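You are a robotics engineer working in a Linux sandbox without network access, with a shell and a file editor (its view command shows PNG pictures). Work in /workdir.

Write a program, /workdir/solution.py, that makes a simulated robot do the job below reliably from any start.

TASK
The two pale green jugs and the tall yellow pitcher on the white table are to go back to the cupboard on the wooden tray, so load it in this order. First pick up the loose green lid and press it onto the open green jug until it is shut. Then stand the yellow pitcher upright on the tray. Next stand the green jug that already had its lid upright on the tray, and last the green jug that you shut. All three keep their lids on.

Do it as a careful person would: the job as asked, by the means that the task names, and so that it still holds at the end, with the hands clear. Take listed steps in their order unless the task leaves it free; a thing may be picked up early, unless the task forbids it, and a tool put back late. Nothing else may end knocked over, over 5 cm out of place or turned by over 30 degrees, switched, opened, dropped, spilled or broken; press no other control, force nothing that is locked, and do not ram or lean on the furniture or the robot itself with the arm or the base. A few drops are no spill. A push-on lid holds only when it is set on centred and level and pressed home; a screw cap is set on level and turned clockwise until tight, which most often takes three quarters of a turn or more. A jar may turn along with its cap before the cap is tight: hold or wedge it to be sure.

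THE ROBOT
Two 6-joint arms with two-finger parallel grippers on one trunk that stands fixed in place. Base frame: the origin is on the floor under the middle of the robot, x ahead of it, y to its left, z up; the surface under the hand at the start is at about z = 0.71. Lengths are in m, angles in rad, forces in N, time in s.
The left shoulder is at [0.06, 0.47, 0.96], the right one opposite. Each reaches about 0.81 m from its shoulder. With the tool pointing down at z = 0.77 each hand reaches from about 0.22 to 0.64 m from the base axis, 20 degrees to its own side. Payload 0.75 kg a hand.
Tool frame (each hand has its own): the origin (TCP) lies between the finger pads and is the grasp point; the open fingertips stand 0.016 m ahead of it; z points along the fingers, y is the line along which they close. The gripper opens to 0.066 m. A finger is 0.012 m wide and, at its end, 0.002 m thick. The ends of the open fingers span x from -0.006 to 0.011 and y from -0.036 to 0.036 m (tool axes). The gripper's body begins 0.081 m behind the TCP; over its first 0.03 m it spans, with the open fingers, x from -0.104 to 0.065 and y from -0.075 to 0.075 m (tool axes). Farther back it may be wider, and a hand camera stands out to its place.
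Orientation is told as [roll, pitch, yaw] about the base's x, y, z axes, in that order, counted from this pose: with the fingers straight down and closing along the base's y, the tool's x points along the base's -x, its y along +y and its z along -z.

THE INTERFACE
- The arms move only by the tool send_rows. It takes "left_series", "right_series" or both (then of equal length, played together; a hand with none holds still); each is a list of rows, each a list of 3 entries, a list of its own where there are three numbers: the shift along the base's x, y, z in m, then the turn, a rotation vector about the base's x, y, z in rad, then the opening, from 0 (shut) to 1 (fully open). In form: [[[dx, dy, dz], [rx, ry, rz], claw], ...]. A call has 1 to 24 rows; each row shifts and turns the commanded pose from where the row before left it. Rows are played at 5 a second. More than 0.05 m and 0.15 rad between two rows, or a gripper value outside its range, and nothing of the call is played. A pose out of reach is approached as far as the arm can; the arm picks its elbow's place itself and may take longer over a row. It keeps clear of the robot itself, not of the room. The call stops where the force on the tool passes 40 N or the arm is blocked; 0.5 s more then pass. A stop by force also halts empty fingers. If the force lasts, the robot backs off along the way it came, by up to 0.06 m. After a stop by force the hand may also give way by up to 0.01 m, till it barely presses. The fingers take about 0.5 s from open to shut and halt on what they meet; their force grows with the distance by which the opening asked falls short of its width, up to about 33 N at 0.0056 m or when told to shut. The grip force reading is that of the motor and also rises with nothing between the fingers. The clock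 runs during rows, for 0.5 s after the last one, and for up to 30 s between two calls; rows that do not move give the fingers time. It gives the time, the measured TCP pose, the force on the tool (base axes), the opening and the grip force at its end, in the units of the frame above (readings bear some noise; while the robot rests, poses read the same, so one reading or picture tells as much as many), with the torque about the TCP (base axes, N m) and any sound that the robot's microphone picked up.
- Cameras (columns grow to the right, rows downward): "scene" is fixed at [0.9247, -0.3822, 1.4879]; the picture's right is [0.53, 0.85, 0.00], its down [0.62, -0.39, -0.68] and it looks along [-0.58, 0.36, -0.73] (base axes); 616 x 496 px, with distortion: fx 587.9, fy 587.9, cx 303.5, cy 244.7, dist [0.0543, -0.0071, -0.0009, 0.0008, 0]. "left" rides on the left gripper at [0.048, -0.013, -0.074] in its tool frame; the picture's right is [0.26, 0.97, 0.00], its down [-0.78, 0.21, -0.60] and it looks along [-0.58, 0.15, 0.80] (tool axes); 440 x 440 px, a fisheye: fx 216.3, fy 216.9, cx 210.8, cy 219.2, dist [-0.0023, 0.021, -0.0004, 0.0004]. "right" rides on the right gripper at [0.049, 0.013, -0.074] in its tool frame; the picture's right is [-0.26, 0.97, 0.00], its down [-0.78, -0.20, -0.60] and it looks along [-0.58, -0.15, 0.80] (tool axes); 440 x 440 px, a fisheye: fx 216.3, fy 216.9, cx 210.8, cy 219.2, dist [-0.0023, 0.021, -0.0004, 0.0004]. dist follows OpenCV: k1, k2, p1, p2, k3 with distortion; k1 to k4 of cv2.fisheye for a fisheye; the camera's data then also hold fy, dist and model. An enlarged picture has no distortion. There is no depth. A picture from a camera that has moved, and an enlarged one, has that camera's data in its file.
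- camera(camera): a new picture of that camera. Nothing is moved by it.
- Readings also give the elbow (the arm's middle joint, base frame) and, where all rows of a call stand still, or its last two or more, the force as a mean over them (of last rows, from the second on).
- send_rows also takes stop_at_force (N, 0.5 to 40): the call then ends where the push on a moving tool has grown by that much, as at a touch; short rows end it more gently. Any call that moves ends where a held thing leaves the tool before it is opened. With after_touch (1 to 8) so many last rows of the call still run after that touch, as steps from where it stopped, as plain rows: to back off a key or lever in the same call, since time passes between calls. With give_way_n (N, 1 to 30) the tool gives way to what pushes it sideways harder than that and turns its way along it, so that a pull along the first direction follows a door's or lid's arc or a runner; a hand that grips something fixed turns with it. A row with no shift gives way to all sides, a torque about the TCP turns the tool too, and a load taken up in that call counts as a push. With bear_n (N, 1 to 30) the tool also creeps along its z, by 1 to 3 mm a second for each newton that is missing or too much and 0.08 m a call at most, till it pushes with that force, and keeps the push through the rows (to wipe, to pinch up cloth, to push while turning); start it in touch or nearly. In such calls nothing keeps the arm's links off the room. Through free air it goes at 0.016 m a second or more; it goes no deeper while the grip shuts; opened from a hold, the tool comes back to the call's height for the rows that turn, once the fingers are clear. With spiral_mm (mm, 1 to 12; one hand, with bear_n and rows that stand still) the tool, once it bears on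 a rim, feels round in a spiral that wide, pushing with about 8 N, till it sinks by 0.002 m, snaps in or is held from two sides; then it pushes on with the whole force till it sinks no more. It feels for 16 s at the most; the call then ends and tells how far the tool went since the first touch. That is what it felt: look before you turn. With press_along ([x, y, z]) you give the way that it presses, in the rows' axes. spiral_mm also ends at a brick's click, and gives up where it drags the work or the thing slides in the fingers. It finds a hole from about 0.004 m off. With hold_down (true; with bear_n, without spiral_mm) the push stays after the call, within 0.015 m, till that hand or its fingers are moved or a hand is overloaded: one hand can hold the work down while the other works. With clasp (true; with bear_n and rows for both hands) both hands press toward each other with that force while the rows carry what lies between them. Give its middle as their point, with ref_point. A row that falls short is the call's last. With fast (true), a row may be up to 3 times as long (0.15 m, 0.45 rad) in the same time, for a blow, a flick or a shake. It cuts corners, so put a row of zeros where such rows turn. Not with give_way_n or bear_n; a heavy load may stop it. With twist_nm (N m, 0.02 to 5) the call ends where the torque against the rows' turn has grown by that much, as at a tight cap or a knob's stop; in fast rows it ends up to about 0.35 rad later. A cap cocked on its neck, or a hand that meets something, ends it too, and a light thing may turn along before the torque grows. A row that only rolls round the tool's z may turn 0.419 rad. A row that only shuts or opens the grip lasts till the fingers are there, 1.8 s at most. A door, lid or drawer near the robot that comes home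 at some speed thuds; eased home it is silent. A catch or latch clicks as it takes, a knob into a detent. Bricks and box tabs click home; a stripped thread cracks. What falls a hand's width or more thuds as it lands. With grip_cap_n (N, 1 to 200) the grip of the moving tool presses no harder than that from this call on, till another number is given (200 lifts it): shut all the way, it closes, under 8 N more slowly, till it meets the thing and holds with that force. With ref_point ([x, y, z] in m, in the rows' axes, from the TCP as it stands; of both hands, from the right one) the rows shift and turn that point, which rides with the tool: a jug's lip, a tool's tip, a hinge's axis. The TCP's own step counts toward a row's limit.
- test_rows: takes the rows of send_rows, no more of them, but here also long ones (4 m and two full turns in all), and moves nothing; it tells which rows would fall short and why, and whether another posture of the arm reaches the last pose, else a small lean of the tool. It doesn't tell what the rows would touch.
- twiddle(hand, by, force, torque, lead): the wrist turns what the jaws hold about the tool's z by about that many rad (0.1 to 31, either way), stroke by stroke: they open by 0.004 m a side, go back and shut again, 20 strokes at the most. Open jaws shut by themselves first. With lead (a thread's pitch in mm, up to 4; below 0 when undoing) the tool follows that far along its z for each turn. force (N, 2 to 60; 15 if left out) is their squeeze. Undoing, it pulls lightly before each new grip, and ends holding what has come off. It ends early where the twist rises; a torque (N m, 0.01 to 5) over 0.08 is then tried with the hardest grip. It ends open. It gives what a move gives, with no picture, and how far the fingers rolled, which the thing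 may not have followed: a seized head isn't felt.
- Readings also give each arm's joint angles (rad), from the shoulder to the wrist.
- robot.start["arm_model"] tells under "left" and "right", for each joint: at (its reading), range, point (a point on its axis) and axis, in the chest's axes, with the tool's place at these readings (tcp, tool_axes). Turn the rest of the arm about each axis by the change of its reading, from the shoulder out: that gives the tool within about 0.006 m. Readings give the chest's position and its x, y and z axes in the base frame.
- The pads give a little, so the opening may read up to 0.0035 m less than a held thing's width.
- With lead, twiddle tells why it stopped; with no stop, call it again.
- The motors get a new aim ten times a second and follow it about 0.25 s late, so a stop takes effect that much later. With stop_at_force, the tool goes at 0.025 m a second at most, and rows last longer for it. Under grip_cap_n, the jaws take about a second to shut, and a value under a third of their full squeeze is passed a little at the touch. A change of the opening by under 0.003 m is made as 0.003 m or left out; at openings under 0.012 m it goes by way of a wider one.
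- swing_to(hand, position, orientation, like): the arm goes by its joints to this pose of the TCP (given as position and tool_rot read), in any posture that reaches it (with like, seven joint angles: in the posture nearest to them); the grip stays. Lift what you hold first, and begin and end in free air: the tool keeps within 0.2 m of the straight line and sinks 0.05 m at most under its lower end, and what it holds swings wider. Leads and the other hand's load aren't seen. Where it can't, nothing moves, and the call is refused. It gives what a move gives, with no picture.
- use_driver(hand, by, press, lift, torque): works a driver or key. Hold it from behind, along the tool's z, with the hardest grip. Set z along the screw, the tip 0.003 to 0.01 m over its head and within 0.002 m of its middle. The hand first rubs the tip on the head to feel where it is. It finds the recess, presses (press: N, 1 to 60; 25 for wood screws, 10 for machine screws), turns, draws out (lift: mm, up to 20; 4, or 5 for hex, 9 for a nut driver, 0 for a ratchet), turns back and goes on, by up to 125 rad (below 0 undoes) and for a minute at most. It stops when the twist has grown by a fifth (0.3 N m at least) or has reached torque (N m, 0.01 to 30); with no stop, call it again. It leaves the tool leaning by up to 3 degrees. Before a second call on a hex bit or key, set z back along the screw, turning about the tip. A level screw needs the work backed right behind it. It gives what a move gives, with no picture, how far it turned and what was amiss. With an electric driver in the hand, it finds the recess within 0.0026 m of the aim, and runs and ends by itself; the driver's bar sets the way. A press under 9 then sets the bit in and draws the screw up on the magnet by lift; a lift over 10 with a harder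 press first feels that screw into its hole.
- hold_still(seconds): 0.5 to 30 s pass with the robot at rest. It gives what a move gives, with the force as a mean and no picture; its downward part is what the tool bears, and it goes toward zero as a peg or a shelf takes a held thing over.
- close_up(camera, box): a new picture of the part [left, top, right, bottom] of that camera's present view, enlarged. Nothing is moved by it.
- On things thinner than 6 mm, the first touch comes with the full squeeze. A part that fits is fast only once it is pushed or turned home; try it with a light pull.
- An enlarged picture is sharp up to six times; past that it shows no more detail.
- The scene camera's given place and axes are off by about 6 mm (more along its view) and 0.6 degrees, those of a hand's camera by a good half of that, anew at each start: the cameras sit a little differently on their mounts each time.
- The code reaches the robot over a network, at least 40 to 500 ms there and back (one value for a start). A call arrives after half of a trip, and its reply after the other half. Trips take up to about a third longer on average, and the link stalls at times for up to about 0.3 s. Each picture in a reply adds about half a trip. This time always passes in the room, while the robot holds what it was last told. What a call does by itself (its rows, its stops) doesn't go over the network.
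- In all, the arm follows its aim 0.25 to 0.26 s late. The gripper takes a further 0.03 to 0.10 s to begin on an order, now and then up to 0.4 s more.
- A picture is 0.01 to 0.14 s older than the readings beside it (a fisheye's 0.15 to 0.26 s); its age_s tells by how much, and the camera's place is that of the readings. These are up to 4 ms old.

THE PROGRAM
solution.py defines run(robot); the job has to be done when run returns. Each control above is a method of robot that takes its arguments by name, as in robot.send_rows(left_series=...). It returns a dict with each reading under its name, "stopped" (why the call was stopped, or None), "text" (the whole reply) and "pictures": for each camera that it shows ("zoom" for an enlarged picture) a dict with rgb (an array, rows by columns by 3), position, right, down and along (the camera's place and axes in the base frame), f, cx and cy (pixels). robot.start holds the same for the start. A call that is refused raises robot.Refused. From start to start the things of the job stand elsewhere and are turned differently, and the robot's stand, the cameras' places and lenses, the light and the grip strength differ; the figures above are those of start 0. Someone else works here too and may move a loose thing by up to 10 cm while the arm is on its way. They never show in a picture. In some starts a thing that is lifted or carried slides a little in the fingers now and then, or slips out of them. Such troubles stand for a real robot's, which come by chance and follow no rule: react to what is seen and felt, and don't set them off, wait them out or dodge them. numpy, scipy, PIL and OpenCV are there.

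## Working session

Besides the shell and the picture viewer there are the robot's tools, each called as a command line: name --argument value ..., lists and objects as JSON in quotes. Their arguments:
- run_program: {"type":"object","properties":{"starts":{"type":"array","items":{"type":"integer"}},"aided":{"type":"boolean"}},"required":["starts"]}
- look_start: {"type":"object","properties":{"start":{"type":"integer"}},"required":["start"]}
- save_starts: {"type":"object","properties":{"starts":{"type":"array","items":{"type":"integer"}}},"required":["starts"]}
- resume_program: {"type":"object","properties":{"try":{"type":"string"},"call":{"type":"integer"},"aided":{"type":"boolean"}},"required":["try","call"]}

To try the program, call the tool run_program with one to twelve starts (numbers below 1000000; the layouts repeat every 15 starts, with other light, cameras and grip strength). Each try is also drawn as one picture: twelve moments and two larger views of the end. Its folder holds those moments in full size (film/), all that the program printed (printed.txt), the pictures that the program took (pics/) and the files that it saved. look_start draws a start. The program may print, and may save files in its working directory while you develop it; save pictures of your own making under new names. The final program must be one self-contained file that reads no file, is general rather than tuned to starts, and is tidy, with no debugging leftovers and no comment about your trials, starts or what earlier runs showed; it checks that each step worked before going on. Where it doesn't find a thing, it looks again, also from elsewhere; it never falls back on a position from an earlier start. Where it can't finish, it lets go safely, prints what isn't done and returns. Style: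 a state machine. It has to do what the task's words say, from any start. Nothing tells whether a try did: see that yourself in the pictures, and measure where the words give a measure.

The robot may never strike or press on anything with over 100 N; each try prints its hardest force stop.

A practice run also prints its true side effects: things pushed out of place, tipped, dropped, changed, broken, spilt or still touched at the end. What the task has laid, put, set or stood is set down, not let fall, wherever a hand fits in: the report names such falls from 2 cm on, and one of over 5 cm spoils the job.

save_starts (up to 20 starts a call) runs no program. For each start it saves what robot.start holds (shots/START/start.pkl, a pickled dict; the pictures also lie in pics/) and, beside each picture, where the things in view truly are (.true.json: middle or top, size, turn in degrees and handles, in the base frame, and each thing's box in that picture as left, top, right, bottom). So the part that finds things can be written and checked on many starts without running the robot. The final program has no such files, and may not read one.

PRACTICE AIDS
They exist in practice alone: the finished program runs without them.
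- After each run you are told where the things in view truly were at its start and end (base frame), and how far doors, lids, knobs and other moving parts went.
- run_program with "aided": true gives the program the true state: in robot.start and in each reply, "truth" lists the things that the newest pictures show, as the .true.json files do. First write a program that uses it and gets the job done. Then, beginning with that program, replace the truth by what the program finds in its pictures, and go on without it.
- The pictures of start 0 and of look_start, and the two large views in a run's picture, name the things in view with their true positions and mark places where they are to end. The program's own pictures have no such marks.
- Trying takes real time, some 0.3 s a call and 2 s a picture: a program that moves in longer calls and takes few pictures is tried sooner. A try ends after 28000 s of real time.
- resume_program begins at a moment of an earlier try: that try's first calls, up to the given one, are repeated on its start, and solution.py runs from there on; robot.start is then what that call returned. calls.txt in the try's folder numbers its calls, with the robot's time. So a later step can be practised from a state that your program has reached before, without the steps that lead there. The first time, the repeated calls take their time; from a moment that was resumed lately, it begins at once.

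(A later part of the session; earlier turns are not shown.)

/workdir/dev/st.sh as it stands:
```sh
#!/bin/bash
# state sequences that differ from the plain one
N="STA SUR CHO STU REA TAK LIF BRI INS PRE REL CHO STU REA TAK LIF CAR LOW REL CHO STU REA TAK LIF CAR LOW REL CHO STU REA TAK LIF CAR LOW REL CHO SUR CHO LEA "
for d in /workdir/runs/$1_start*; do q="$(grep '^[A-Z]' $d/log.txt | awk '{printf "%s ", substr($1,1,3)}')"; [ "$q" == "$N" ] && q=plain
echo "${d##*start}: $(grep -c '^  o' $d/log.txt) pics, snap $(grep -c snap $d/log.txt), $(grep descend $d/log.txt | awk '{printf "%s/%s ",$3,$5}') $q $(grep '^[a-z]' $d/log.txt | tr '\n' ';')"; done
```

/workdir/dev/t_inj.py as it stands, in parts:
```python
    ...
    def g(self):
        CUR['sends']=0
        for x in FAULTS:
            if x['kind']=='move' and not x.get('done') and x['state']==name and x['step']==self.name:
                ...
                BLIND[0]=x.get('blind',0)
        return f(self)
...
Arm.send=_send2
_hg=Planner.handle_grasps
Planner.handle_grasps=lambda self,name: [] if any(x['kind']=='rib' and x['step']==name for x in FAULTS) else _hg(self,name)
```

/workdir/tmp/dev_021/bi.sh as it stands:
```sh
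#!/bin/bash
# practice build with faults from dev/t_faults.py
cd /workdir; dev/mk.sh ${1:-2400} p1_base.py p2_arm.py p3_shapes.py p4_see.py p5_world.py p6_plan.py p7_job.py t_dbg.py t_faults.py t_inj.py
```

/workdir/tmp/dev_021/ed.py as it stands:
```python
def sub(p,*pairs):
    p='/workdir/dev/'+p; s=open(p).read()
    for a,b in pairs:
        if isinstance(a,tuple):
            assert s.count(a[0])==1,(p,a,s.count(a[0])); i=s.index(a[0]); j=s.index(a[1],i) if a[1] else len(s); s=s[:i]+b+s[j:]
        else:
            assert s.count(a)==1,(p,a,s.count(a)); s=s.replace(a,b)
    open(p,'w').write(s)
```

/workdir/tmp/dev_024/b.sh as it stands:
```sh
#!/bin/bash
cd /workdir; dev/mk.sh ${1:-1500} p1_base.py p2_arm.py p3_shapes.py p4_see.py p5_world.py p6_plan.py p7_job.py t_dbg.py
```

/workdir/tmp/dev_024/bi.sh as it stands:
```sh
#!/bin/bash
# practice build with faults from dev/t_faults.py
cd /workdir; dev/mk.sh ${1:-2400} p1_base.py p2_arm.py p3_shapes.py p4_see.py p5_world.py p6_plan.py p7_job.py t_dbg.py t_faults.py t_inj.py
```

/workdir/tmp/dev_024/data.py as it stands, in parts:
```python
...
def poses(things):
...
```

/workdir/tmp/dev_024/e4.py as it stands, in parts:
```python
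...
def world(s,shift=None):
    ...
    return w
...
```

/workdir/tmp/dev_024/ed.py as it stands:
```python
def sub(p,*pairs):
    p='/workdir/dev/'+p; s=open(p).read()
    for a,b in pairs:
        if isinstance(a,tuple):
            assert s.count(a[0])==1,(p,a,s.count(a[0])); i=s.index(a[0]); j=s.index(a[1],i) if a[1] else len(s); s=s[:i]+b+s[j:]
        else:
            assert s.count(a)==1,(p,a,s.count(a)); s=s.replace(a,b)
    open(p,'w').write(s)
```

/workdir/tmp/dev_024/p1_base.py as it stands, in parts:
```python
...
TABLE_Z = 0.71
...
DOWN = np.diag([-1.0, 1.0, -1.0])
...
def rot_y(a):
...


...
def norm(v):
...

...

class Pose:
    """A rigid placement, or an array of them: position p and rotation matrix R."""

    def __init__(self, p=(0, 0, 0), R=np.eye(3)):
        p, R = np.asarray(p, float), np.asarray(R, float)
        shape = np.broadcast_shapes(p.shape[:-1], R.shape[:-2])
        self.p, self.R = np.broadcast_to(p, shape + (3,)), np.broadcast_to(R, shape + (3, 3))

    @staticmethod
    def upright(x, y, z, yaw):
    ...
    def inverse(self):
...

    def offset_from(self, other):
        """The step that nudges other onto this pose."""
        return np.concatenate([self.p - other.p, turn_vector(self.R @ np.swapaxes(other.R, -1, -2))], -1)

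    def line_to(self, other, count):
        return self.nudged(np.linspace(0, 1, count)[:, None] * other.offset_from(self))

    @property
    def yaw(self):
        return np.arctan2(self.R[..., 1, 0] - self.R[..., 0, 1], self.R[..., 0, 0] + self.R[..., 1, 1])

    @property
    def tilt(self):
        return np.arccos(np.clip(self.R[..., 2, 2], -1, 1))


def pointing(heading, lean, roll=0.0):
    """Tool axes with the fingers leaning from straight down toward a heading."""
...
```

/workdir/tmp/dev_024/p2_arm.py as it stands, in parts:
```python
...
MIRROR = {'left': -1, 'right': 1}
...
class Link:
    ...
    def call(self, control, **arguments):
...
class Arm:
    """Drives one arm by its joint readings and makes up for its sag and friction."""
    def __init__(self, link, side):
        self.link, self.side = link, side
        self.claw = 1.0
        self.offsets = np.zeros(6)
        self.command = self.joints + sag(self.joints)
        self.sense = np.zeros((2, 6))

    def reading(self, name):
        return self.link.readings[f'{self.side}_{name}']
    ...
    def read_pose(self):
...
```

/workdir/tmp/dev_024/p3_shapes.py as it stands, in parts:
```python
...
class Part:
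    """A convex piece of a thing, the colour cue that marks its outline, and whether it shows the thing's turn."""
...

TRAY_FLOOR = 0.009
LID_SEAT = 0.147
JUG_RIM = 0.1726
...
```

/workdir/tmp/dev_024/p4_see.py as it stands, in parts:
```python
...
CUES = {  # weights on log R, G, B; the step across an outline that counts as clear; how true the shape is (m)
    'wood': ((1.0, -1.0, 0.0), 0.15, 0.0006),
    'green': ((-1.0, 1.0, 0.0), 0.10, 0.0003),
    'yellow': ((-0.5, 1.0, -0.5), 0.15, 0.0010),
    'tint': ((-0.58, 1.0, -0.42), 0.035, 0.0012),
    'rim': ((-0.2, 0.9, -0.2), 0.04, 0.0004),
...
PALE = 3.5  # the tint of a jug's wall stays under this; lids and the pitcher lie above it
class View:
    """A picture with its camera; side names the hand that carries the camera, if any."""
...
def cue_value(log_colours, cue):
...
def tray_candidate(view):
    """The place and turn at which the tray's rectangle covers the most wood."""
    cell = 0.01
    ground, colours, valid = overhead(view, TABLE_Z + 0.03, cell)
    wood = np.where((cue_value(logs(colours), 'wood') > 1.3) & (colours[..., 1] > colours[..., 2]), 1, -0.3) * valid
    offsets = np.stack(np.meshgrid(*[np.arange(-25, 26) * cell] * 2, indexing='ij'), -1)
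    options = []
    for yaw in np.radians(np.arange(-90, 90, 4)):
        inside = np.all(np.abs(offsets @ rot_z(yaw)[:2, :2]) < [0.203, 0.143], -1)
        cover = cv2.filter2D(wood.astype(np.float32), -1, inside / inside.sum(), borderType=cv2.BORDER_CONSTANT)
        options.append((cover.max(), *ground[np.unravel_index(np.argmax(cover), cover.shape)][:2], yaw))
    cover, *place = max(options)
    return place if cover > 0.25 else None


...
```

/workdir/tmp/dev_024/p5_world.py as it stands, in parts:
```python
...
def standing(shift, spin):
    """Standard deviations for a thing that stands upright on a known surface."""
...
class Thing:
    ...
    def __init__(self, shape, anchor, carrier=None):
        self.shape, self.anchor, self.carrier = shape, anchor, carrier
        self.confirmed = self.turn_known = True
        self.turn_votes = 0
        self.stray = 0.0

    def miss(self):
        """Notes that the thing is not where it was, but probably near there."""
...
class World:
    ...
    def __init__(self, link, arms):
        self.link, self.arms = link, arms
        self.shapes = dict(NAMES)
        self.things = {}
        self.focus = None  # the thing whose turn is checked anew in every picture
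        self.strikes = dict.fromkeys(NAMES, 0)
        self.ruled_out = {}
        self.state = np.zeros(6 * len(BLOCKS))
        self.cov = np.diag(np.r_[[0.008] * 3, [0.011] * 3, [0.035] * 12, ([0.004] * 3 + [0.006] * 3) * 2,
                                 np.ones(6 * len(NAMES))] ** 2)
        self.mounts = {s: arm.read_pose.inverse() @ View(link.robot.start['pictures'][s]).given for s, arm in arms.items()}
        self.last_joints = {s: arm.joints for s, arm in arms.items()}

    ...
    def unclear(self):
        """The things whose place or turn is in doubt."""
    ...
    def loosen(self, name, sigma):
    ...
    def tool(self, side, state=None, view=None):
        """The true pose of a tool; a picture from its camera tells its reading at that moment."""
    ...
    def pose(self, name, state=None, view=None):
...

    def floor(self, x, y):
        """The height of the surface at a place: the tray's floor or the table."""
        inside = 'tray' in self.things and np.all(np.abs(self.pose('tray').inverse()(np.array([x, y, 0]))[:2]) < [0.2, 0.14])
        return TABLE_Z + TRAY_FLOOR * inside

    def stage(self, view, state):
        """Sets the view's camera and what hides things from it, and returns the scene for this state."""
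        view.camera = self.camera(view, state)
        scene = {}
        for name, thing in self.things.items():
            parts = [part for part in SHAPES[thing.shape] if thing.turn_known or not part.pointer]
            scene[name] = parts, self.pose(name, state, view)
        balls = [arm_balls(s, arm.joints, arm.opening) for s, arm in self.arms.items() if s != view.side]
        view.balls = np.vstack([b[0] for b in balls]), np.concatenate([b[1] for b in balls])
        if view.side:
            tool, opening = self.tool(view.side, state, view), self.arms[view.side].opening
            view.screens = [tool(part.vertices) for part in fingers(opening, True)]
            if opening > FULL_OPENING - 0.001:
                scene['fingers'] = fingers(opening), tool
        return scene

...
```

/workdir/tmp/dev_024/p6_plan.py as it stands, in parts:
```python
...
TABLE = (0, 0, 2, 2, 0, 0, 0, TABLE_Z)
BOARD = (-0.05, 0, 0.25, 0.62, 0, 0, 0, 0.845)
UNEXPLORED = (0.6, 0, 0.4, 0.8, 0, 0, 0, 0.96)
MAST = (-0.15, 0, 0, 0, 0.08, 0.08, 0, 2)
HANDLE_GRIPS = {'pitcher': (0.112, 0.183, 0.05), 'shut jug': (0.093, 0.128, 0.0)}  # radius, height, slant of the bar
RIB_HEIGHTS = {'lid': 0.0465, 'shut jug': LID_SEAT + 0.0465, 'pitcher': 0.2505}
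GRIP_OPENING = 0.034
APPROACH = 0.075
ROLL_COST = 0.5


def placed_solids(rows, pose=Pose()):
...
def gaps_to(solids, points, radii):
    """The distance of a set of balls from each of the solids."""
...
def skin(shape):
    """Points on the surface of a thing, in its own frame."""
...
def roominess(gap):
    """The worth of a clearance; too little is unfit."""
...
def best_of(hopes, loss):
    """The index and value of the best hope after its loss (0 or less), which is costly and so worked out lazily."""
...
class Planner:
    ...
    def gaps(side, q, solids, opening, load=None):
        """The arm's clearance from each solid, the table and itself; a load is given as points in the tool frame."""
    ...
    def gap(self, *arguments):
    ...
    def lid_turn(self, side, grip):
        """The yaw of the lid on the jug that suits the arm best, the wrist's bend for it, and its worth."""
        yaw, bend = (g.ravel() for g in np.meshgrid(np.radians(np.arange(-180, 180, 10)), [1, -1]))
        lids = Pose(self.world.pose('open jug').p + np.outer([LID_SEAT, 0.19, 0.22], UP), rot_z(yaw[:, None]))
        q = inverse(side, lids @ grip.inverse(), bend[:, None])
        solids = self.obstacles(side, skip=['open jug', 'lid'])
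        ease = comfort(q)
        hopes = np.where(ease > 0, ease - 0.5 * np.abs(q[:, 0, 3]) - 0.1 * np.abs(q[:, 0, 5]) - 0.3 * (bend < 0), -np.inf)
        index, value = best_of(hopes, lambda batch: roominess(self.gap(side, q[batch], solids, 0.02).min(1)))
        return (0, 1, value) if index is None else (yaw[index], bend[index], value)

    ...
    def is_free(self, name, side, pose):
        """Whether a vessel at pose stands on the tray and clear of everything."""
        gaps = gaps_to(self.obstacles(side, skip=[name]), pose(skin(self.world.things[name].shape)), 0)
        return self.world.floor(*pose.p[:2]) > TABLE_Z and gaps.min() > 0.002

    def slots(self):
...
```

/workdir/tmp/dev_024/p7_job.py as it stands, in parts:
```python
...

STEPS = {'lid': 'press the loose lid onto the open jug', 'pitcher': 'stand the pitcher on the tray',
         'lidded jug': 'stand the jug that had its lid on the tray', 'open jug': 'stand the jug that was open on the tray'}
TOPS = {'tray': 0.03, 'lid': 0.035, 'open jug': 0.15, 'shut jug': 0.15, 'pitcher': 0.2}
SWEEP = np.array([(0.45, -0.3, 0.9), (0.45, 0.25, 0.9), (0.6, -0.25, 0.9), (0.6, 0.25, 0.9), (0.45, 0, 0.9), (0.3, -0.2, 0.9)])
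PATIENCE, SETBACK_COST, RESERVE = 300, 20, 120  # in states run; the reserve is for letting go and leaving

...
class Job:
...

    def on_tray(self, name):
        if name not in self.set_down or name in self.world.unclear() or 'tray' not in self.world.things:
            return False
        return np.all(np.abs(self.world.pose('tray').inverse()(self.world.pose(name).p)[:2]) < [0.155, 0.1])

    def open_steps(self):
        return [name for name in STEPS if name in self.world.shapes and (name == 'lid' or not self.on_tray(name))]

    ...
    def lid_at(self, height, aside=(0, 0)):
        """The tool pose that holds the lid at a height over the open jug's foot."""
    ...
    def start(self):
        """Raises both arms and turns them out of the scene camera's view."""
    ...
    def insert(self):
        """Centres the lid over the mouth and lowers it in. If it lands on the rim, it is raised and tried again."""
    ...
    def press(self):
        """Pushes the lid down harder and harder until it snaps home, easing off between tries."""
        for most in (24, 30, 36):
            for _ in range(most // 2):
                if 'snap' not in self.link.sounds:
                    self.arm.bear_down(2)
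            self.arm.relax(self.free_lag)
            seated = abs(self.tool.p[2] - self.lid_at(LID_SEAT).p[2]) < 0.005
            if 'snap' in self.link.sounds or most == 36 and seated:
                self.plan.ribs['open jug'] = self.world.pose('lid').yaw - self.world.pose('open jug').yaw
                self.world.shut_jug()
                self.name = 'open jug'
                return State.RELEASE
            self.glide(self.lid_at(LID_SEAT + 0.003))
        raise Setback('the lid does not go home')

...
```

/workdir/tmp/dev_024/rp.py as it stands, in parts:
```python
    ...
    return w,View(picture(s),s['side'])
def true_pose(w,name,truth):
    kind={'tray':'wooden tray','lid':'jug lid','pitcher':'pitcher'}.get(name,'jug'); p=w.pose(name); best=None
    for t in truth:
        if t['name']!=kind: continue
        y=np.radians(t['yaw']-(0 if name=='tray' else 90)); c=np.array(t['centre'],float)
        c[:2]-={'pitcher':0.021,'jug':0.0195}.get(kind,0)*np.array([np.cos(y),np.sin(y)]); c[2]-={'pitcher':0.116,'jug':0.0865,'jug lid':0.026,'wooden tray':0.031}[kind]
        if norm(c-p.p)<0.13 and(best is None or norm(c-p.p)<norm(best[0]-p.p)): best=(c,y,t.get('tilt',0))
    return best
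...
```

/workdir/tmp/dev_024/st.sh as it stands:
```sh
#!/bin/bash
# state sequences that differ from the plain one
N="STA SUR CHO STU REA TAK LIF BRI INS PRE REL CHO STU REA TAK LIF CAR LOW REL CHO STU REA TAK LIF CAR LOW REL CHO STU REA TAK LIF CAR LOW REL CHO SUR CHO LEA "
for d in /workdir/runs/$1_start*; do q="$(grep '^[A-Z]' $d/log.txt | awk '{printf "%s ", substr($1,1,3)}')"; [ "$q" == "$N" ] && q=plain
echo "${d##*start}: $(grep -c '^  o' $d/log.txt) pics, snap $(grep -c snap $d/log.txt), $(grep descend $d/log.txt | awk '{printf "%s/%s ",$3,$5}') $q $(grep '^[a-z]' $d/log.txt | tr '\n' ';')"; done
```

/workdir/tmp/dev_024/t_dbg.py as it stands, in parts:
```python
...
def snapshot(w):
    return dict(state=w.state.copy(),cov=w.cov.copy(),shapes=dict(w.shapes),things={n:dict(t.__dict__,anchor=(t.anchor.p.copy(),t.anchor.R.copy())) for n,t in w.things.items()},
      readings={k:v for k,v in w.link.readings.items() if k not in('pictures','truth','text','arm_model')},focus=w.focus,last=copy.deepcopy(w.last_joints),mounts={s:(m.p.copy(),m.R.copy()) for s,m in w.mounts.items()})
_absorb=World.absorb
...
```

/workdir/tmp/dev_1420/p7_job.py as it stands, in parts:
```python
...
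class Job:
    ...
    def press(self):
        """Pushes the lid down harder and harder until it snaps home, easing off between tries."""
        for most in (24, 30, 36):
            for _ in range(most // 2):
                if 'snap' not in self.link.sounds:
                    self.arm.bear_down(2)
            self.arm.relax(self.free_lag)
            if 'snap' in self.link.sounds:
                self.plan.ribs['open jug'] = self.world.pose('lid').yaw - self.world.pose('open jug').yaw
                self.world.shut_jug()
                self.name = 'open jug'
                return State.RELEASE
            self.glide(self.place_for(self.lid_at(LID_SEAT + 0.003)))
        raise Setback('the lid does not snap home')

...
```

View /workdir/runs/025_start3007/film.png

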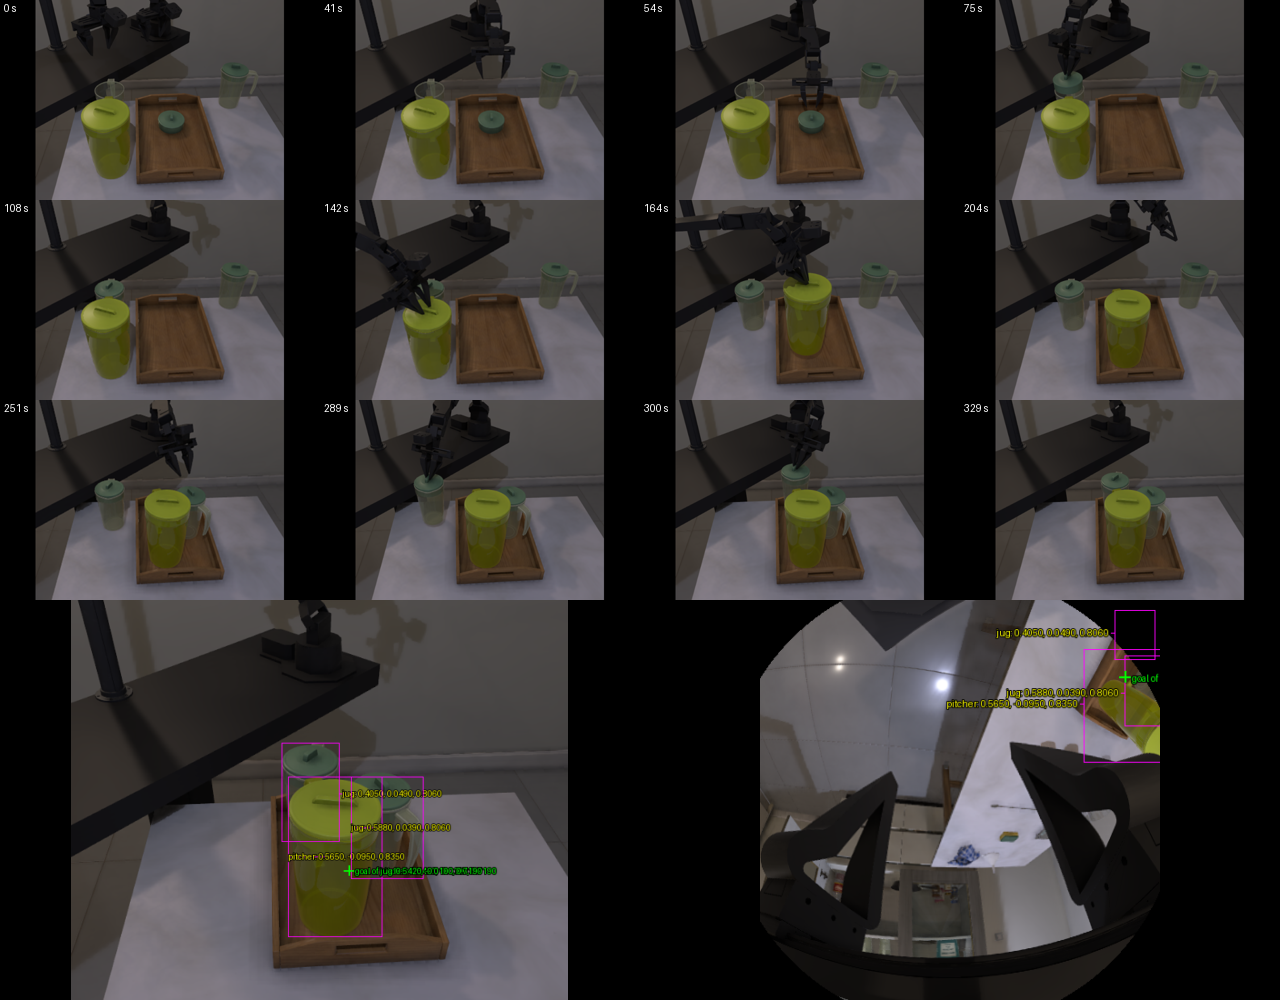

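```bash
cd /workdir; cat > dev/p0_doc.py <<'E'
"""Shuts the open jug with the loose lid, then stands the pitcher and both jugs on the tray.

The things are found by matching their outlines in the pictures of all three cameras. One filter keeps their
poses together with the errors of the arms and cameras, so that the hands go where the things are seen. The lid
is pinched by its rib; the vessels are carried by their handles, low and upright. Job is the state machine.
"""
E
cat > dev/final.sh <<'E'
#!/bin/bash
cd /workdir; ( cat dev/p0_doc.py; for f in dev/p1_base.py dev/p[2-7]_*.py; do cat $f; [ $f != dev/p7_job.py ] && echo; done ) > ${1:-solution.py}; python3 -m py_compile ${1:-solution.py} && echo built
E
chmod +x dev/final.sh; dev/final.sh tmp/final.py; wc tmp/final.py; python3 -m pyflakes tmp/final.py 2>&1 | head; python3 -m pycodestyle --max-line-length=130 tmp/final.py 2>&1 | head -5; awk 'length>120' tmp/final.py | wc -l; awk 'length>130' tmp/final.py | wc -l; python3 - <<'E'
import ast,collections,re
s=open('/workdir/tmp/final.py').read(); t=ast.parse(s)
names=set()
for n in ast.walk(t):
    if isinstance(n,(ast.FunctionDef,ast.ClassDef)): names.add(n.name)
    if isinstance(n,ast.Name) and isinstance(n.ctx,ast.Store): names.add(n.id)
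    if isinstance(n,ast.Attribute) and isinstance(n.ctx,ast.Store): names.add(n.attr)
    if isinstance(n,ast.arg): names.add(n.arg)
load=collections.Counter([n.id for n in ast.walk(t) if isinstance(n,ast.Name) and isinstance(n.ctx,ast.Load)]+[n.attr for n in ast.walk(t) if isinstance(n,ast.Attribute) and isinstance(n.ctx,ast.Load)])
print(sorted(n for n in names if not load[n]))
for f in ast.walk(t):
    if isinstance(f,ast.FunctionDef):
        st={n.id for n in ast.walk(f) if isinstance(n,ast.Name) and isinstance(n.ctx,ast.Store)}|{a.arg for a in f.args.args}
        ld={n.id for n in ast.walk(f) if isinstance(n,ast.Name) and isinstance(n.ctx,ast.Load)}
        if st-ld-{'_','self'}: print(f.name,st-ld-{'_','self'})
E
awk 'length>120 {print FILENAME":"FNR": "$0}' dev/p[1-7]_[bajswp]*.py | grep -v p1_old
```

```text
built
 1656  9699 80876 tmp/final.py
python3.13: No module named pyflakes
python3.13: No module named pycodestyle
28
5
['_', '__call__', '__getitem__', '__init__', '__matmul__', 'bring', 'carry', 'choose', 'leave', 'lift', 'lower', 'press', 'put_back', 'recover', 'regrip', 'release', 'study', 'survey', 'take', 'tilt']
dev/p2_arm.py:145:         self.link.call('swing_to', hand=self.side, position=pose.p.tolist(), like=np.insert(self.command, 2, 0).tolist(),
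dev/p3_shapes.py:48:                 Part([(-0.077, 0, 0.231), (-0.062, 0.028, 0.231), (-0.062, -0.028, 0.231), (-0.064, 0, 0.19)], 'yellow')]
dev/p3_shapes.py:67:     """Balls that cover an arm (centres, radii): sixteen for the fingers, the rest of the hand, nine from the wrist back."""
dev/p4_see.py:83:         tinge = cue_value(middle - outer, 'tint') * (np.maximum(cue_value(inner, 'tint'), cue_value(middle, 'tint')) < PALE)
dev/p4_see.py:141:             yields = other_name == name and other.pointer and other_index > index  # an edge that two pieces share counts once
dev/p4_see.py:196:     return points, np.sum((pixels[0] - target) * normal, 1), slope, np.hypot(0.5, norm(slope) * CUES[outline.part.cue][2])
dev/p4_see.py:214:         shifts = [np.rint(-r / cell * np.array([np.cos(a), np.sin(a)])).astype(int) for r in radius + np.array([-0.006, 0, 0.006])]
dev/p5_world.py:47:         self.mounts = {s: arm.read_pose.inverse() @ View(link.robot.start['pictures'][s]).given for s, arm in arms.items()}
dev/p5_world.py:65:         return [n for n in self.shapes if not (n in self.things and self.things[n].confirmed and self.things[n].turn_known)]
dev/p5_world.py:111:         inside = 'tray' in self.things and np.all(np.abs(self.pose('tray').inverse()(np.array([x, y, 0]))[:2]) < [0.2, 0.14])
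dev/p5_world.py:183:             self.loosen(name, np.array([0.001] * 3 + [0.01] * 3) if thing.carrier else standing(3e-4, 0.005) * [1, 1, 0, 0, 0, 1])
dev/p6_plan.py:61:     """How well a joint path (..., steps, 6) keeps off limits, full stretch and a straight wrist: 1 is best, below 0 is unfit."""
dev/p6_plan.py:135:         return np.concatenate([gaps, gaps_to(placed_solids([TABLE]), centres, radii), own.min((-1, -2))[..., None] + 0.02], -1)
dev/p6_plan.py:149:                 + spread * (self.random.normal(size=(count, 2, 6)) * [0.7, 0.7, 0.7, 1, 1, 0.5] - [0, 0.6, 0.3, 0, 0, 0])
dev/p6_plan.py:154:             corners = np.concatenate([np.broadcast_to(start, (count, 1, 6)), vias, np.broadcast_to(goal, (count, 1, 6))], 1)
dev/p6_plan.py:159:                 need = np.minimum(ends[0] + 0.06 * norm(q - start)[..., None], ends[1] + 0.06 * norm(q - goal)[..., None])
dev/p6_plan.py:171:         swing, lean, distance = (g.ravel() for g in np.meshgrid(np.linspace(-1.2, 1.2, 7), np.linspace(0, 0.9, 7), [0.14, 0.18, 0.24]))
dev/p6_plan.py:175:         hopes = ease - 1.5 * lean - 0.3 * np.abs(swing) - 10 * np.abs(distance - 0.18) + variety * self.random.normal(size=len(q))
dev/p6_plan.py:185:         for side, bend, skew, (square, worth) in product(MIRROR, (1, -1), (0, -0.2, 0.2, -0.4, 0.4, -0.55, 0.55), holds):
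dev/p6_plan.py:202:         axes = [(pointing(self.ribs[name] + end, lean), lean) for end, lean in product((0, np.pi), np.radians([5, 15, 25, 35, 45]))]
dev/p6_plan.py:210:         holds = [(Pose(bar, rot_y(slant) @ pointing(way * np.pi / 2, lean, roll)), -1.2 * abs(lean - 1.3) - ROLL_COST * (roll == 0))
dev/p6_plan.py:245:         hopes = np.where(ease > 0, ease - 0.5 * np.abs(q[:, 0, 3]) - 0.1 * np.abs(q[:, 0, 5]) - 0.3 * (bend < 0), -np.inf)
dev/p6_plan.py:260:             np.linspace(-0.12, 0.12, 13), np.linspace(-0.06, 0.06, 7), np.radians(np.arange(-195, 196, 15)), [0.068, 0.088]))
dev/p6_plan.py:276:             gaps = np.c_[self.gap(side, q[batch, 1:-3], solids, GRIP_OPENING, load), self.gap(side, q[batch, -3:], solids, GRIP_OPENING)]
dev/p6_plan.py:279:                 value += np.maximum(roominess(gaps_to(np.vstack(later), poses[batch, -1](skin(shape)), 0.01).min(-1)), -5)
dev/p7_job.py:5:          'lidded jug': 'stand the jug that had its lid on the tray', 'open jug': 'stand the jug that was open on the tray'}
dev/p7_job.py:7: SWEEP = np.array([(0.45, -0.3, 0.9), (0.45, 0.25, 0.9), (0.6, -0.25, 0.9), (0.6, 0.25, 0.9), (0.45, 0, 0.9), (0.3, -0.2, 0.9)])
dev/p7_job.py:85:         """Observes a thing; tells whether it stands within tolerance of where it did, and the others within twice that."""
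```

```bash
cd /workdir; export OMP_NUM_THREADS=1; python3 - <<'E'
import sys; sys.path.insert(0,'dev')
from ed import sub
sub('p1_base.py',
("""
    @property
    def tilt(self):
        return np.arccos(np.clip(self.R[..., 2, 2], -1, 1))
""",""),
("class Pose:\n",'''def grid(*axes):
    """All combinations of the values on these axes, as one flat array for each axis."""
    return [values.ravel() for values in np.meshgrid(*axes)]


class Pose:
'''))
sub('p2_arm.py',
("""        self.link.call('swing_to', hand=self.side, position=pose.p.tolist(), like=np.insert(self.command, 2, 0).tolist(),
                       orientation=Rotation.from_matrix(pose.R @ DOWN).as_euler('xyz').tolist())
""","""        self.link.call('swing_to', hand=self.side, position=pose.p.tolist(),
                       orientation=Rotation.from_matrix(pose.R @ DOWN).as_euler('xyz').tolist(),
                       like=np.insert(self.command, 2, 0).tolist())
"""),
("        self.sense = np.zeros((2, 6))\n\n    def reading","        self.sense = np.zeros((2, 6))  # the way each joint last went, which friction works against\n\n    def reading"))
sub('p3_shapes.py',
("Part([(-0.077, 0, 0.231), (-0.062, 0.028, 0.231), (-0.062, -0.028, 0.231), (-0.064, 0, 0.19)], 'yellow')]",
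 "Part([(-0.077, 0, 0.231), (-0.062, 0.028, 0.231), (-0.062, -0.028, 0.231), (-0.064, 0, 0.19)],\n                     'yellow')]"),
("Balls that cover an arm (centres, radii): sixteen for the fingers, the rest of the hand, nine from the wrist back.",
 "Balls that cover an arm (centres, radii): 16 for the fingers, the rest of the hand, 9 from the wrist back."),
("TRAY_FLOOR = 0.009\n","TRAY_HALF = np.array([0.2, 0.14])\nTRAY_FLOOR = 0.009\n"))
sub('p4_see.py',
("        tinge = cue_value(middle - outer, 'tint') * (np.maximum(cue_value(inner, 'tint'), cue_value(middle, 'tint')) < PALE)\n        step = np.maximum(0.7 * np.minimum(*rises) + 0.3 * np.maximum(*rises), 1.6 * tinge)\n",
 "        pale = np.maximum(cue_value(inner, 'tint'), cue_value(middle, 'tint')) < PALE\n        tinge = cue_value(middle - outer, 'tint') * pale\n        step = np.maximum(0.7 * np.minimum(*rises) + 0.3 * np.maximum(*rises), 1.6 * tinge)\n"),
("            yields = other_name == name and other.pointer and other_index > index  # an edge that two pieces share counts once\n",
 "            yields = other_name == name and other.pointer and other_index > index  # a shared edge counts once\n"),
("    return points, np.sum((pixels[0] - target) * normal, 1), slope, np.hypot(0.5, norm(slope) * CUES[outline.part.cue][2])\n",
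 "    sigma = np.hypot(0.5, norm(slope) * CUES[outline.part.cue][2])\n    return points, np.sum((pixels[0] - target) * normal, 1), slope, sigma\n"),
("        shifts = [np.rint(-r / cell * np.array([np.cos(a), np.sin(a)])).astype(int) for r in radius + np.array([-0.006, 0, 0.006])]\n",
 "        shifts = np.rint(-np.outer(radius + np.array([-0.006, 0, 0.006]), [np.cos(a), np.sin(a)]) / cell).astype(int)\n"),
("< [0.203, 0.143], -1)","< TRAY_HALF + 0.003, -1)"))
sub('p5_world.py',
("        self.mounts = {s: arm.read_pose.inverse() @ View(link.robot.start['pictures'][s]).given for s, arm in arms.items()}\n",
 "        pictures = link.robot.start['pictures']\n        self.mounts = {s: arm.read_pose.inverse() @ View(pictures[s]).given for s, arm in arms.items()}\n"),
("        self.link, self.arms = link, arms\n","        self.arms = arms\n"),
("        return [n for n in self.shapes if not (n in self.things and self.things[n].confirmed and self.things[n].turn_known)]\n",
 "        clear = [name for name, thing in self.things.items() if thing.confirmed and thing.turn_known]\n        return [name for name in self.shapes if name not in clear]\n"),
(("    def floor(self, x, y):","    def stage("),
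'''    def in_tray(self, point, margin=0.0):
        """Whether a point lies over the tray, that far inside its edge."""
        return 'tray' in self.things and np.all(np.abs(self.pose('tray').inverse()(point)[:2]) < TRAY_HALF - margin)

    def floor(self, x, y):
        """The height of the surface at a place: the tray's floor or the table."""
        return TABLE_Z + TRAY_FLOOR * self.in_tray(np.array([x, y, TABLE_Z]))

'''),
("            self.loosen(name, np.array([0.001] * 3 + [0.01] * 3) if thing.carrier else standing(3e-4, 0.005) * [1, 1, 0, 0, 0, 1])\n",
 "            self.loosen(name, [0.001] * 3 + [0.01] * 3 if thing.carrier else [3e-4, 3e-4, 0, 0, 0, 0.005])\n"),
("        self.stray = 0.0\n\n    def miss","        self.stray = 0.0  # how far from this pose it may be\n\n    def miss"))
sub('p6_plan.py',
('''"""How well a joint path (..., steps, 6) keeps off limits, full stretch and a straight wrist: 1 is best, below 0 is unfit."""''',
 '''"""How well a joint path keeps off limits, full stretch and a straight wrist: 1 is best, below 0 is unfit."""'''),
("        return np.concatenate([gaps, gaps_to(placed_solids([TABLE]), centres, radii), own.min((-1, -2))[..., None] + 0.02], -1)\n",
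 "        table = gaps_to(placed_solids([TABLE]), centres, radii)\n        return np.concatenate([gaps, table, own.min((-1, -2))[..., None] + 0.02], -1)\n"),
("""            vias = start + (goal - start) * np.sort(self.random.random((count, 2, 1)), 1) \\
                + spread * (self.random.normal(size=(count, 2, 6)) * [0.7, 0.7, 0.7, 1, 1, 0.5] - [0, 0.6, 0.3, 0, 0, 0])
""","""            detours = self.random.normal(size=(count, 2, 6)) * [0.7, 0.7, 0.7, 1, 1, 0.5] - [0, 0.6, 0.3, 0, 0, 0]
            vias = start + (goal - start) * np.sort(self.random.random((count, 2, 1)), 1) + spread * detours
"""),
("            corners = np.concatenate([np.broadcast_to(start, (count, 1, 6)), vias, np.broadcast_to(goal, (count, 1, 6))], 1)\n",
 "            corners = np.concatenate([np.tile(start, (count, 1, 1)), vias, np.tile(goal, (count, 1, 1))], 1)\n"),
("                need = np.minimum(ends[0] + 0.06 * norm(q - start)[..., None], ends[1] + 0.06 * norm(q - goal)[..., None])\n",
 "                need = np.minimum(ends[0] + 0.06 * norm(q - start)[..., None],\n                                  ends[1] + 0.06 * norm(q - goal)[..., None])\n"),
("(g.ravel() for g in np.meshgrid(np.linspace(-1.2, 1.2, 7), np.linspace(0, 0.9, 7), [0.14, 0.18, 0.24]))",
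 "grid(np.linspace(-1.2, 1.2, 7), np.linspace(0, 0.9, 7), [0.14, 0.18, 0.24])"),
("        hopes = ease - 1.5 * lean - 0.3 * np.abs(swing) - 10 * np.abs(distance - 0.18) + variety * self.random.normal(size=len(q))\n",
 "        hopes = ease - 1.5 * lean - 0.3 * np.abs(swing) - 10 * np.abs(distance - 0.18)\n        hopes += variety * self.random.normal(size=len(q))\n"),
("product(MIRROR, (1, -1), (0, -0.2, 0.2, -0.4, 0.4, -0.55, 0.55), holds)","product(MIRROR, (1, -1), SKEWS, holds)"),
("ROLL_COST = 0.5\n","SKEWS = (0, -0.2, 0.2, -0.4, 0.4, -0.55, 0.55)\n"),
("        axes = [(pointing(self.ribs[name] + end, lean), lean) for end, lean in product((0, np.pi), np.radians([5, 15, 25, 35, 45]))]\n",
 "        axes = [(pointing(self.ribs[name] + end, lean), lean)\n                for end, lean in product((0, np.pi), np.radians([5, 15, 25, 35, 45]))]\n"),
("        holds = [(Pose(bar, rot_y(slant) @ pointing(way * np.pi / 2, lean, roll)), -1.2 * abs(lean - 1.3) - ROLL_COST * (roll == 0))\n",
 "        holds = [(Pose(bar, rot_y(slant) @ pointing(way * np.pi / 2, lean, roll)),\n                  -1.2 * abs(lean - 1.3) - 0.5 * (roll == 0))\n"),
("(g.ravel() for g in np.meshgrid(np.radians(np.arange(-180, 180, 10)), [1, -1]))","grid(np.radians(np.arange(-180, 180, 10)), [1, -1])"),
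("""        hopes = np.where(ease > 0, ease - 0.5 * np.abs(q[:, 0, 3]) - 0.1 * np.abs(q[:, 0, 5]) - 0.3 * (bend < 0), -np.inf)
        index, value = best_of(hopes, lambda batch: roominess(self.gap(side, q[batch], solids, 0.02).min(1)))
""","""        hopes = ease - 0.5 * np.abs(q[:, 0, 3]) - 0.1 * np.abs(q[:, 0, 5]) - 0.3 * (bend < 0)
        index, value = best_of(np.where(ease > 0, hopes, -np.inf),
                               lambda batch: roominess(self.gap(side, q[batch], solids, 0.02).min(1)))
"""),
("""(g.ravel() for g in np.meshgrid(
            np.linspace(-0.12, 0.12, 13), np.linspace(-0.06, 0.06, 7), np.radians(np.arange(-195, 196, 15)), [0.068, 0.088]))
""","""grid(np.linspace(-0.12, 0.12, 13), np.linspace(-0.06, 0.06, 7),
                                  np.radians(np.arange(-195, 196, 15)), [0.068, 0.088])
"""),
("            gaps = np.c_[self.gap(side, q[batch, 1:-3], solids, GRIP_OPENING, load), self.gap(side, q[batch, -3:], solids, GRIP_OPENING)]\n",
 "            gaps = np.c_[self.gap(side, q[batch, 1:-3], solids, GRIP_OPENING, load),\n                         self.gap(side, q[batch, -3:], solids, GRIP_OPENING)]\n"),
("                value += np.maximum(roominess(gaps_to(np.vstack(later), poses[batch, -1](skin(shape)), 0.01).min(-1)), -5)\n",
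 "                left_over = gaps_to(np.vstack(later), poses[batch, -1](skin(shape)), 0.01).min(-1)\n                value += np.maximum(roominess(left_over), -5)\n"),
("        return self.world.floor(*pose.p[:2]) > TABLE_Z and gaps.min() > 0.002\n","        return self.world.in_tray(pose.p) and gaps.min() > 0.002\n"),
("BOARD = (-0.05, 0, 0.25, 0.62, 0, 0, 0, 0.845)\nUNEXPLORED = (0.6, 0, 0.4, 0.8, 0, 0, 0, 0.96)\nMAST = (-0.15, 0, 0, 0, 0.08, 0.08, 0, 2)\n",
 "BOARD = (-0.05, 0, 0.25, 0.62, 0, 0, 0, 0.845)  # the robot's own board and mast\nMAST = (-0.15, 0, 0, 0, 0.08, 0.08, 0, 2)\nUNEXPLORED = (0.6, 0, 0.4, 0.8, 0, 0, 0, 0.96)  # the space in which a vessel may stand that is not found yet\n"))
sub('p7_job.py',
(("STEPS = {","TOPS ="),"""STEPS = {'lid': 'press the loose lid onto the open jug',
         'pitcher': 'stand the pitcher on the tray',
         'lidded jug': 'stand the jug that had its lid on the tray',
         'open jug': 'stand the jug that was open on the tray'}
"""),
(("SWEEP = ","PATIENCE, SET"),"""SWEEP = np.array([(0.45, -0.3, 0.9), (0.45, 0.25, 0.9), (0.6, -0.25, 0.9),  # where to look for what is not found
                  (0.6, 0.25, 0.9), (0.45, 0, 0.9), (0.3, -0.2, 0.9)])
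"""),
("Observes a thing; tells whether it stands within tolerance of where it did, and the others within twice that.",
 "Observes a thing; tells whether it has moved by less than tolerance, and the others by less than twice that."),
(("    def on_tray(self, name):","    def open_steps"),
"""    def on_tray(self, name):
        in_sight = name in self.set_down and name not in self.world.unclear()
        return in_sight and self.world.in_tray(self.world.pose(name).p, 0.04)

"""),
("until it snaps home, easing","until it is heard to snap home, easing"),
("""            seated = abs(self.tool.p[2] - self.lid_at(LID_SEAT).p[2]) < 0.005
            if 'snap' in self.link.sounds or most == 36 and seated:
""","""            if 'snap' in self.link.sounds:
"""))
for f in ('t_dbg.py','rp.py'):
    s=open('/workdir/dev/'+f).read()
    k="def true_pose("
    s=s.replace(k,"Pose.tilt=property(lambda s:np.arccos(np.clip(s.R[...,2,2],-1,1)))\n"+k,1).replace("w.link.readings","w.arms['left'].link.readings")
    open('/workdir/dev/'+f,'w').write(s)
sub('t_inj.py',("_hg=Planner.handle_grasps\n","""_bd=Arm.bear_down
def _bd2(self,f):
    for x in FAULTS:
        if x['kind']=='soft' and x['n']>0: x['n']-=1; return
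    return _bd(self,f)
Arm.bear_down=_bd2
_hg=Planner.handle_grasps
"""))
E
dev/final.sh tmp/final.py; awk 'length>120 {print FNR": "$0}' tmp/final.py; grep -n "world.link\|self\.link" dev/p5_world.py dev/p6_plan.py; python3 dev/first.py 020_start3002 019_start2012; sed -n 1,12p dev/e4.py | cut -c1-160
```

```text
built
1317:         """Observes a thing; tells whether it has moved by less than tolerance, and the others by less than twice that."""
020_start3002 +P(-4.0 9.8 -0) +T +L? +J?(-3.2 8.9 124) +O(-4.6 7.3 -0) {'pitcher': [0.504, -0.286], 'tray': [0.576, -0.041], 'lid': [0.532, -0.003], 'lidded jug': [0.669, 0.267], 'open jug': [0.347, -0.146]}
019_start2012 +P(-10.2 -6.1 -1) +T +L? +J?(-13.0 -10.9 124) +O?(-8.7 -6.0 -135) {'pitcher': [0.498, -0.302], 'tray': [0.566, -0.061], 'lid': [0.524, -0.02], 'lidded jug': [0.659, 0.247], 'open jug': [0.343, -0.16]}
from replay import *
import replay
replay_g=replay.__dict__; exec(compile(open('dev/p6_plan.py').read(),'p6','exec'),replay_g); from replay import *
def world(s,shift=None):
    d,T=data.load(s); w=make(d)
    for n in NAMES:
        t=T[KEY[n]]; w.put(n,Pose.upright(t[0],t[1],0.719 if n=='lid' else 0.71,t[2]),standing(.001,.01))
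    return w
def lean(g): return np.degrees(np.arccos(-g.hold.R[2,2]))
def full(w,verbose=True):
    P=Planner(w); out=[]; t=time.time(); ok=True
    try:
```

```bash
cd /workdir; export OMP_NUM_THREADS=1; python3 - <<'E'
import sys; sys.path.insert(0,'dev')
from ed import sub
sub('p7_job.py',("Observes a thing; tells whether it has moved by less than tolerance, and the others by less than twice that.","Observes a thing; tells whether it moved by less than tolerance, and the others by less than twice that."))
E
cat > dev/t_faults.py <<'E'
def mv(state,step,things,by,blind=0): return dict(kind='move',state=state,step=step,things=things.split(','),by=by,blind=blind)
def sl(state,step,open_,**k): return dict(kind='slip',state=state,step=step,open=open_,**k)
INJ={
3010:[dict(kind='soft',n=45),mv('reach','pitcher','pitcher',(0.07,0.0,0.5),2),mv('lower','lidded jug','pitcher',(-0.06,0.05,0.0))],
3011:[sl('carry','pitcher',0.05,rows=7,at=0.3,long=6)],
3012:[sl('bring','lid',0.025,send=1,at=0.7),mv('insert','lid','open jug',(0.03,0.04,0.3))],
}
E
dev/bi.sh 1500
```

```text
built
```

run_program --starts '[3010,3011,3012]' --aided true

```text
start 3010: the program ran to its end; ended at 499 s after 360 calls; force stops 0; side effects: none; picture: runs/026_start3010/film.png
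truly, at the start (base frame, m): jug middle [0.43, -0.303, 0.797], turned -90.0 degrees; pitcher middle [0.639, -0.293, 0.826], turned -90.0 degrees; tray top [0.54, -0.073, 0.719], turned 0.0 degrees; jug middle [0.386, 0.224, 0.797], turned -46.0 degrees; jug lid middle [0.4, 0.238, 0.882], turned -46.0 degrees; jug lid middle [0.48, -0.073, 0.745], turned -90.0 degrees; pitcher lid middle [0.66, -0.293, 0.938], turned -90.0 degrees; wooden tray middle [0.54, -0.073, 0.741], turned 0.0 degrees
truly, at the end (base frame, m): jug middle [0.405, -0.138, 0.806], turned -76.0 degrees; pitcher middle [0.64, -0.115, 0.835], turned -84.0 degrees; tray top [0.54, -0.073, 0.719], turned 0.0 degrees; jug middle [0.526, 0.002, 0.806], turned -158.0 degrees
press: the lid does not go home
take: something was moved

start 3011: the program ran to its end; ended at 380 s after 283 calls; force stops 0; side effects: none; picture: runs/026_start3011/film.png
truly, at the start (base frame, m): jug middle [0.296, -0.101, 0.797], turned -135.0 degrees; pitcher middle [0.45, -0.241, 0.826], turned -135.0 degrees; tray top [0.536, -0.015, 0.719], turned -45.0 degrees; jug middle [0.692, 0.332, 0.797], turned 111.0 degrees; pitcher lid middle [0.465, -0.256, 0.938], turned -135.0 degrees; jug lid middle [0.494, 0.027, 0.745], turned -135.0 degrees; wooden tray middle [0.536, -0.015, 0.741], turned -45.0 degrees; jug lid middle [0.674, 0.325, 0.882], turned 111.0 degrees
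truly, at the end (base frame, m): jug middle [0.397, 0.038, 0.806], turned -125.0 degrees; pitcher middle [0.564, -0.107, 0.835], turned -71.0 degrees; tray top [0.536, -0.015, 0.719], turned -45.0 degrees; jug middle [0.584, 0.041, 0.806], turned 90.0 degrees

start 3012: the program ran to its end; ended at 781 s after 343 calls; force stops 0; side effects: none; picture: runs/026_start3012/film.png
truly, at the start (base frame, m): jug middle [0.43, -0.333, 0.797], turned -90.0 degrees; pitcher middle [0.639, -0.323, 0.826], turned -90.0 degrees; tray top [0.54, -0.103, 0.719], turned 0.0 degrees; jug middle [0.414, 0.158, 0.797], turned 8.0 degrees; jug lid middle [0.411, 0.177, 0.882], turned 8.0 degrees; pitcher lid middle [0.66, -0.323, 0.938], turned -90.0 degrees; jug lid middle [0.48, -0.103, 0.745], turned -90.0 degrees; wooden tray middle [0.54, -0.103, 0.741], turned 0.0 degrees
truly, at the end (base frame, m): jug middle [0.43, -0.333, 0.797], turned -90.0 degrees; pitcher middle [0.639, -0.323, 0.826], turned -90.0 degrees; tray top [0.54, -0.103, 0.719], turned 0.0 degrees; jug middle [0.414, 0.158, 0.797], turned 8.0 degrees
bring: injected: the thing left the tool
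survey: could not make out the lid
survey: could not make out the lid
survey: could not make out the lid
Not done: press the loose lid onto the open jug
Not done: stand the pitcher on the tray
Not done: stand the jug that had its lid on the tray
Not done: stand the jug that was open on the tray
```

```bash
cd /workdir; dev/st.sh 026; grep -A6 INJECT runs/026_start3011/log.txt | cut -c1-150; grep -A3 INJECT runs/026_start3012/log.txt | cut -c1-150; python3 - <<'E'
import pickle
S,T=pickle.load(open('/workdir/runs/026_start3012/log.pkl','rb'))
for k in (21,22,23,24,25,26,30,40):
    print(k,S[k]['step'],[(t['centre'],t.get('tilt')) for t in S[k]['truth'] if t['name']=='jug lid'])
E
```

```text
3010: 135 pics, snap 1, 25.1/0.7 1.1/7.1 25.7/3.0 2.2/7.5 -1.8/14.0 3.6/10.0  STA SUR CHO STU REA TAK LIF BRI INS PRE REC PUT LOW REL CHO STU REA TAK LIF BRI INS PRE REL CHO STU REA TAK REC SUR CHO STU REA TAK LIF CAR LOW REL CHO STU REA TAK LIF CAR LOW REL CHO STU REA TAK LIF CAR LOW REL CHO SUR CHO LEA  press: the lid does not go home;take: something was moved;
3011: 108 pics, snap 1, 25.0/2.1 -1.0/22.5 1.3/4.6 1.3/8.5  plain 
3012: 160 pics, snap 0,  STA SUR CHO STU REA TAK LIF BRI REC SUR REC SUR REC SUR REC LEA Not Not Not Not  bring: injected: the thing left the tool;survey: could not make out the lid;survey: could not make out the lid;survey: could not make out the lid;
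   INJECT {'kind': 'slip', 'state': 'carry', 'step': 'pitcher', 'open': 0.05, 'rows': 7, 'at': 0.3, 'long': 6, 'done': 1} 14
   width after slip 0.0112
LOWER pitcher call 142 t 200 w 0.0112
  o050 scene 0.4s +P(7.8 -18.1 z7.7 t2.5/8.0 -3) +T(-0.1 1.7 0) +J(-0.2 0.9 2) -O
  o051 scene 0.3s +P(8.3 -22.8 z7.1 t4.0/8.0 -3) -T +J(-0.3 0.6 2) -O
  o052 right 0.4s +P(2.9 -19.9 z6.7 t4.0/8.0 -3) -T -J +O(1.6 -1.2 -0)
  o053 scene 0.4s +P(6.5 -13.8 z6.8 t1.5/5.0 -2) +T(-0.6 1.0 0) +J(-1.2 0.1 2) +O(1.3 -1.4 -0)
   INJECT {'kind': 'slip', 'state': 'bring', 'step': 'lid', 'open': 0.025, 'send': 1, 'at': 0.7, 'done': 1} 20
   heard thud call 38 t 64.8
   width after slip 0.0
bring: injected: the thing left the tool
21 recover [([0.591, -0.071, 0.745], 159), ([0.411, 0.177, 0.882], 0)]
22 recover [([0.591, -0.071, 0.745], 159), ([0.411, 0.177, 0.882], 0)]
23 survey []
24 survey []
25 survey []
26 survey []
30 survey [([0.591, -0.071, 0.745], 159), ([0.411, 0.177, 0.882], 0)]
40 survey []
```

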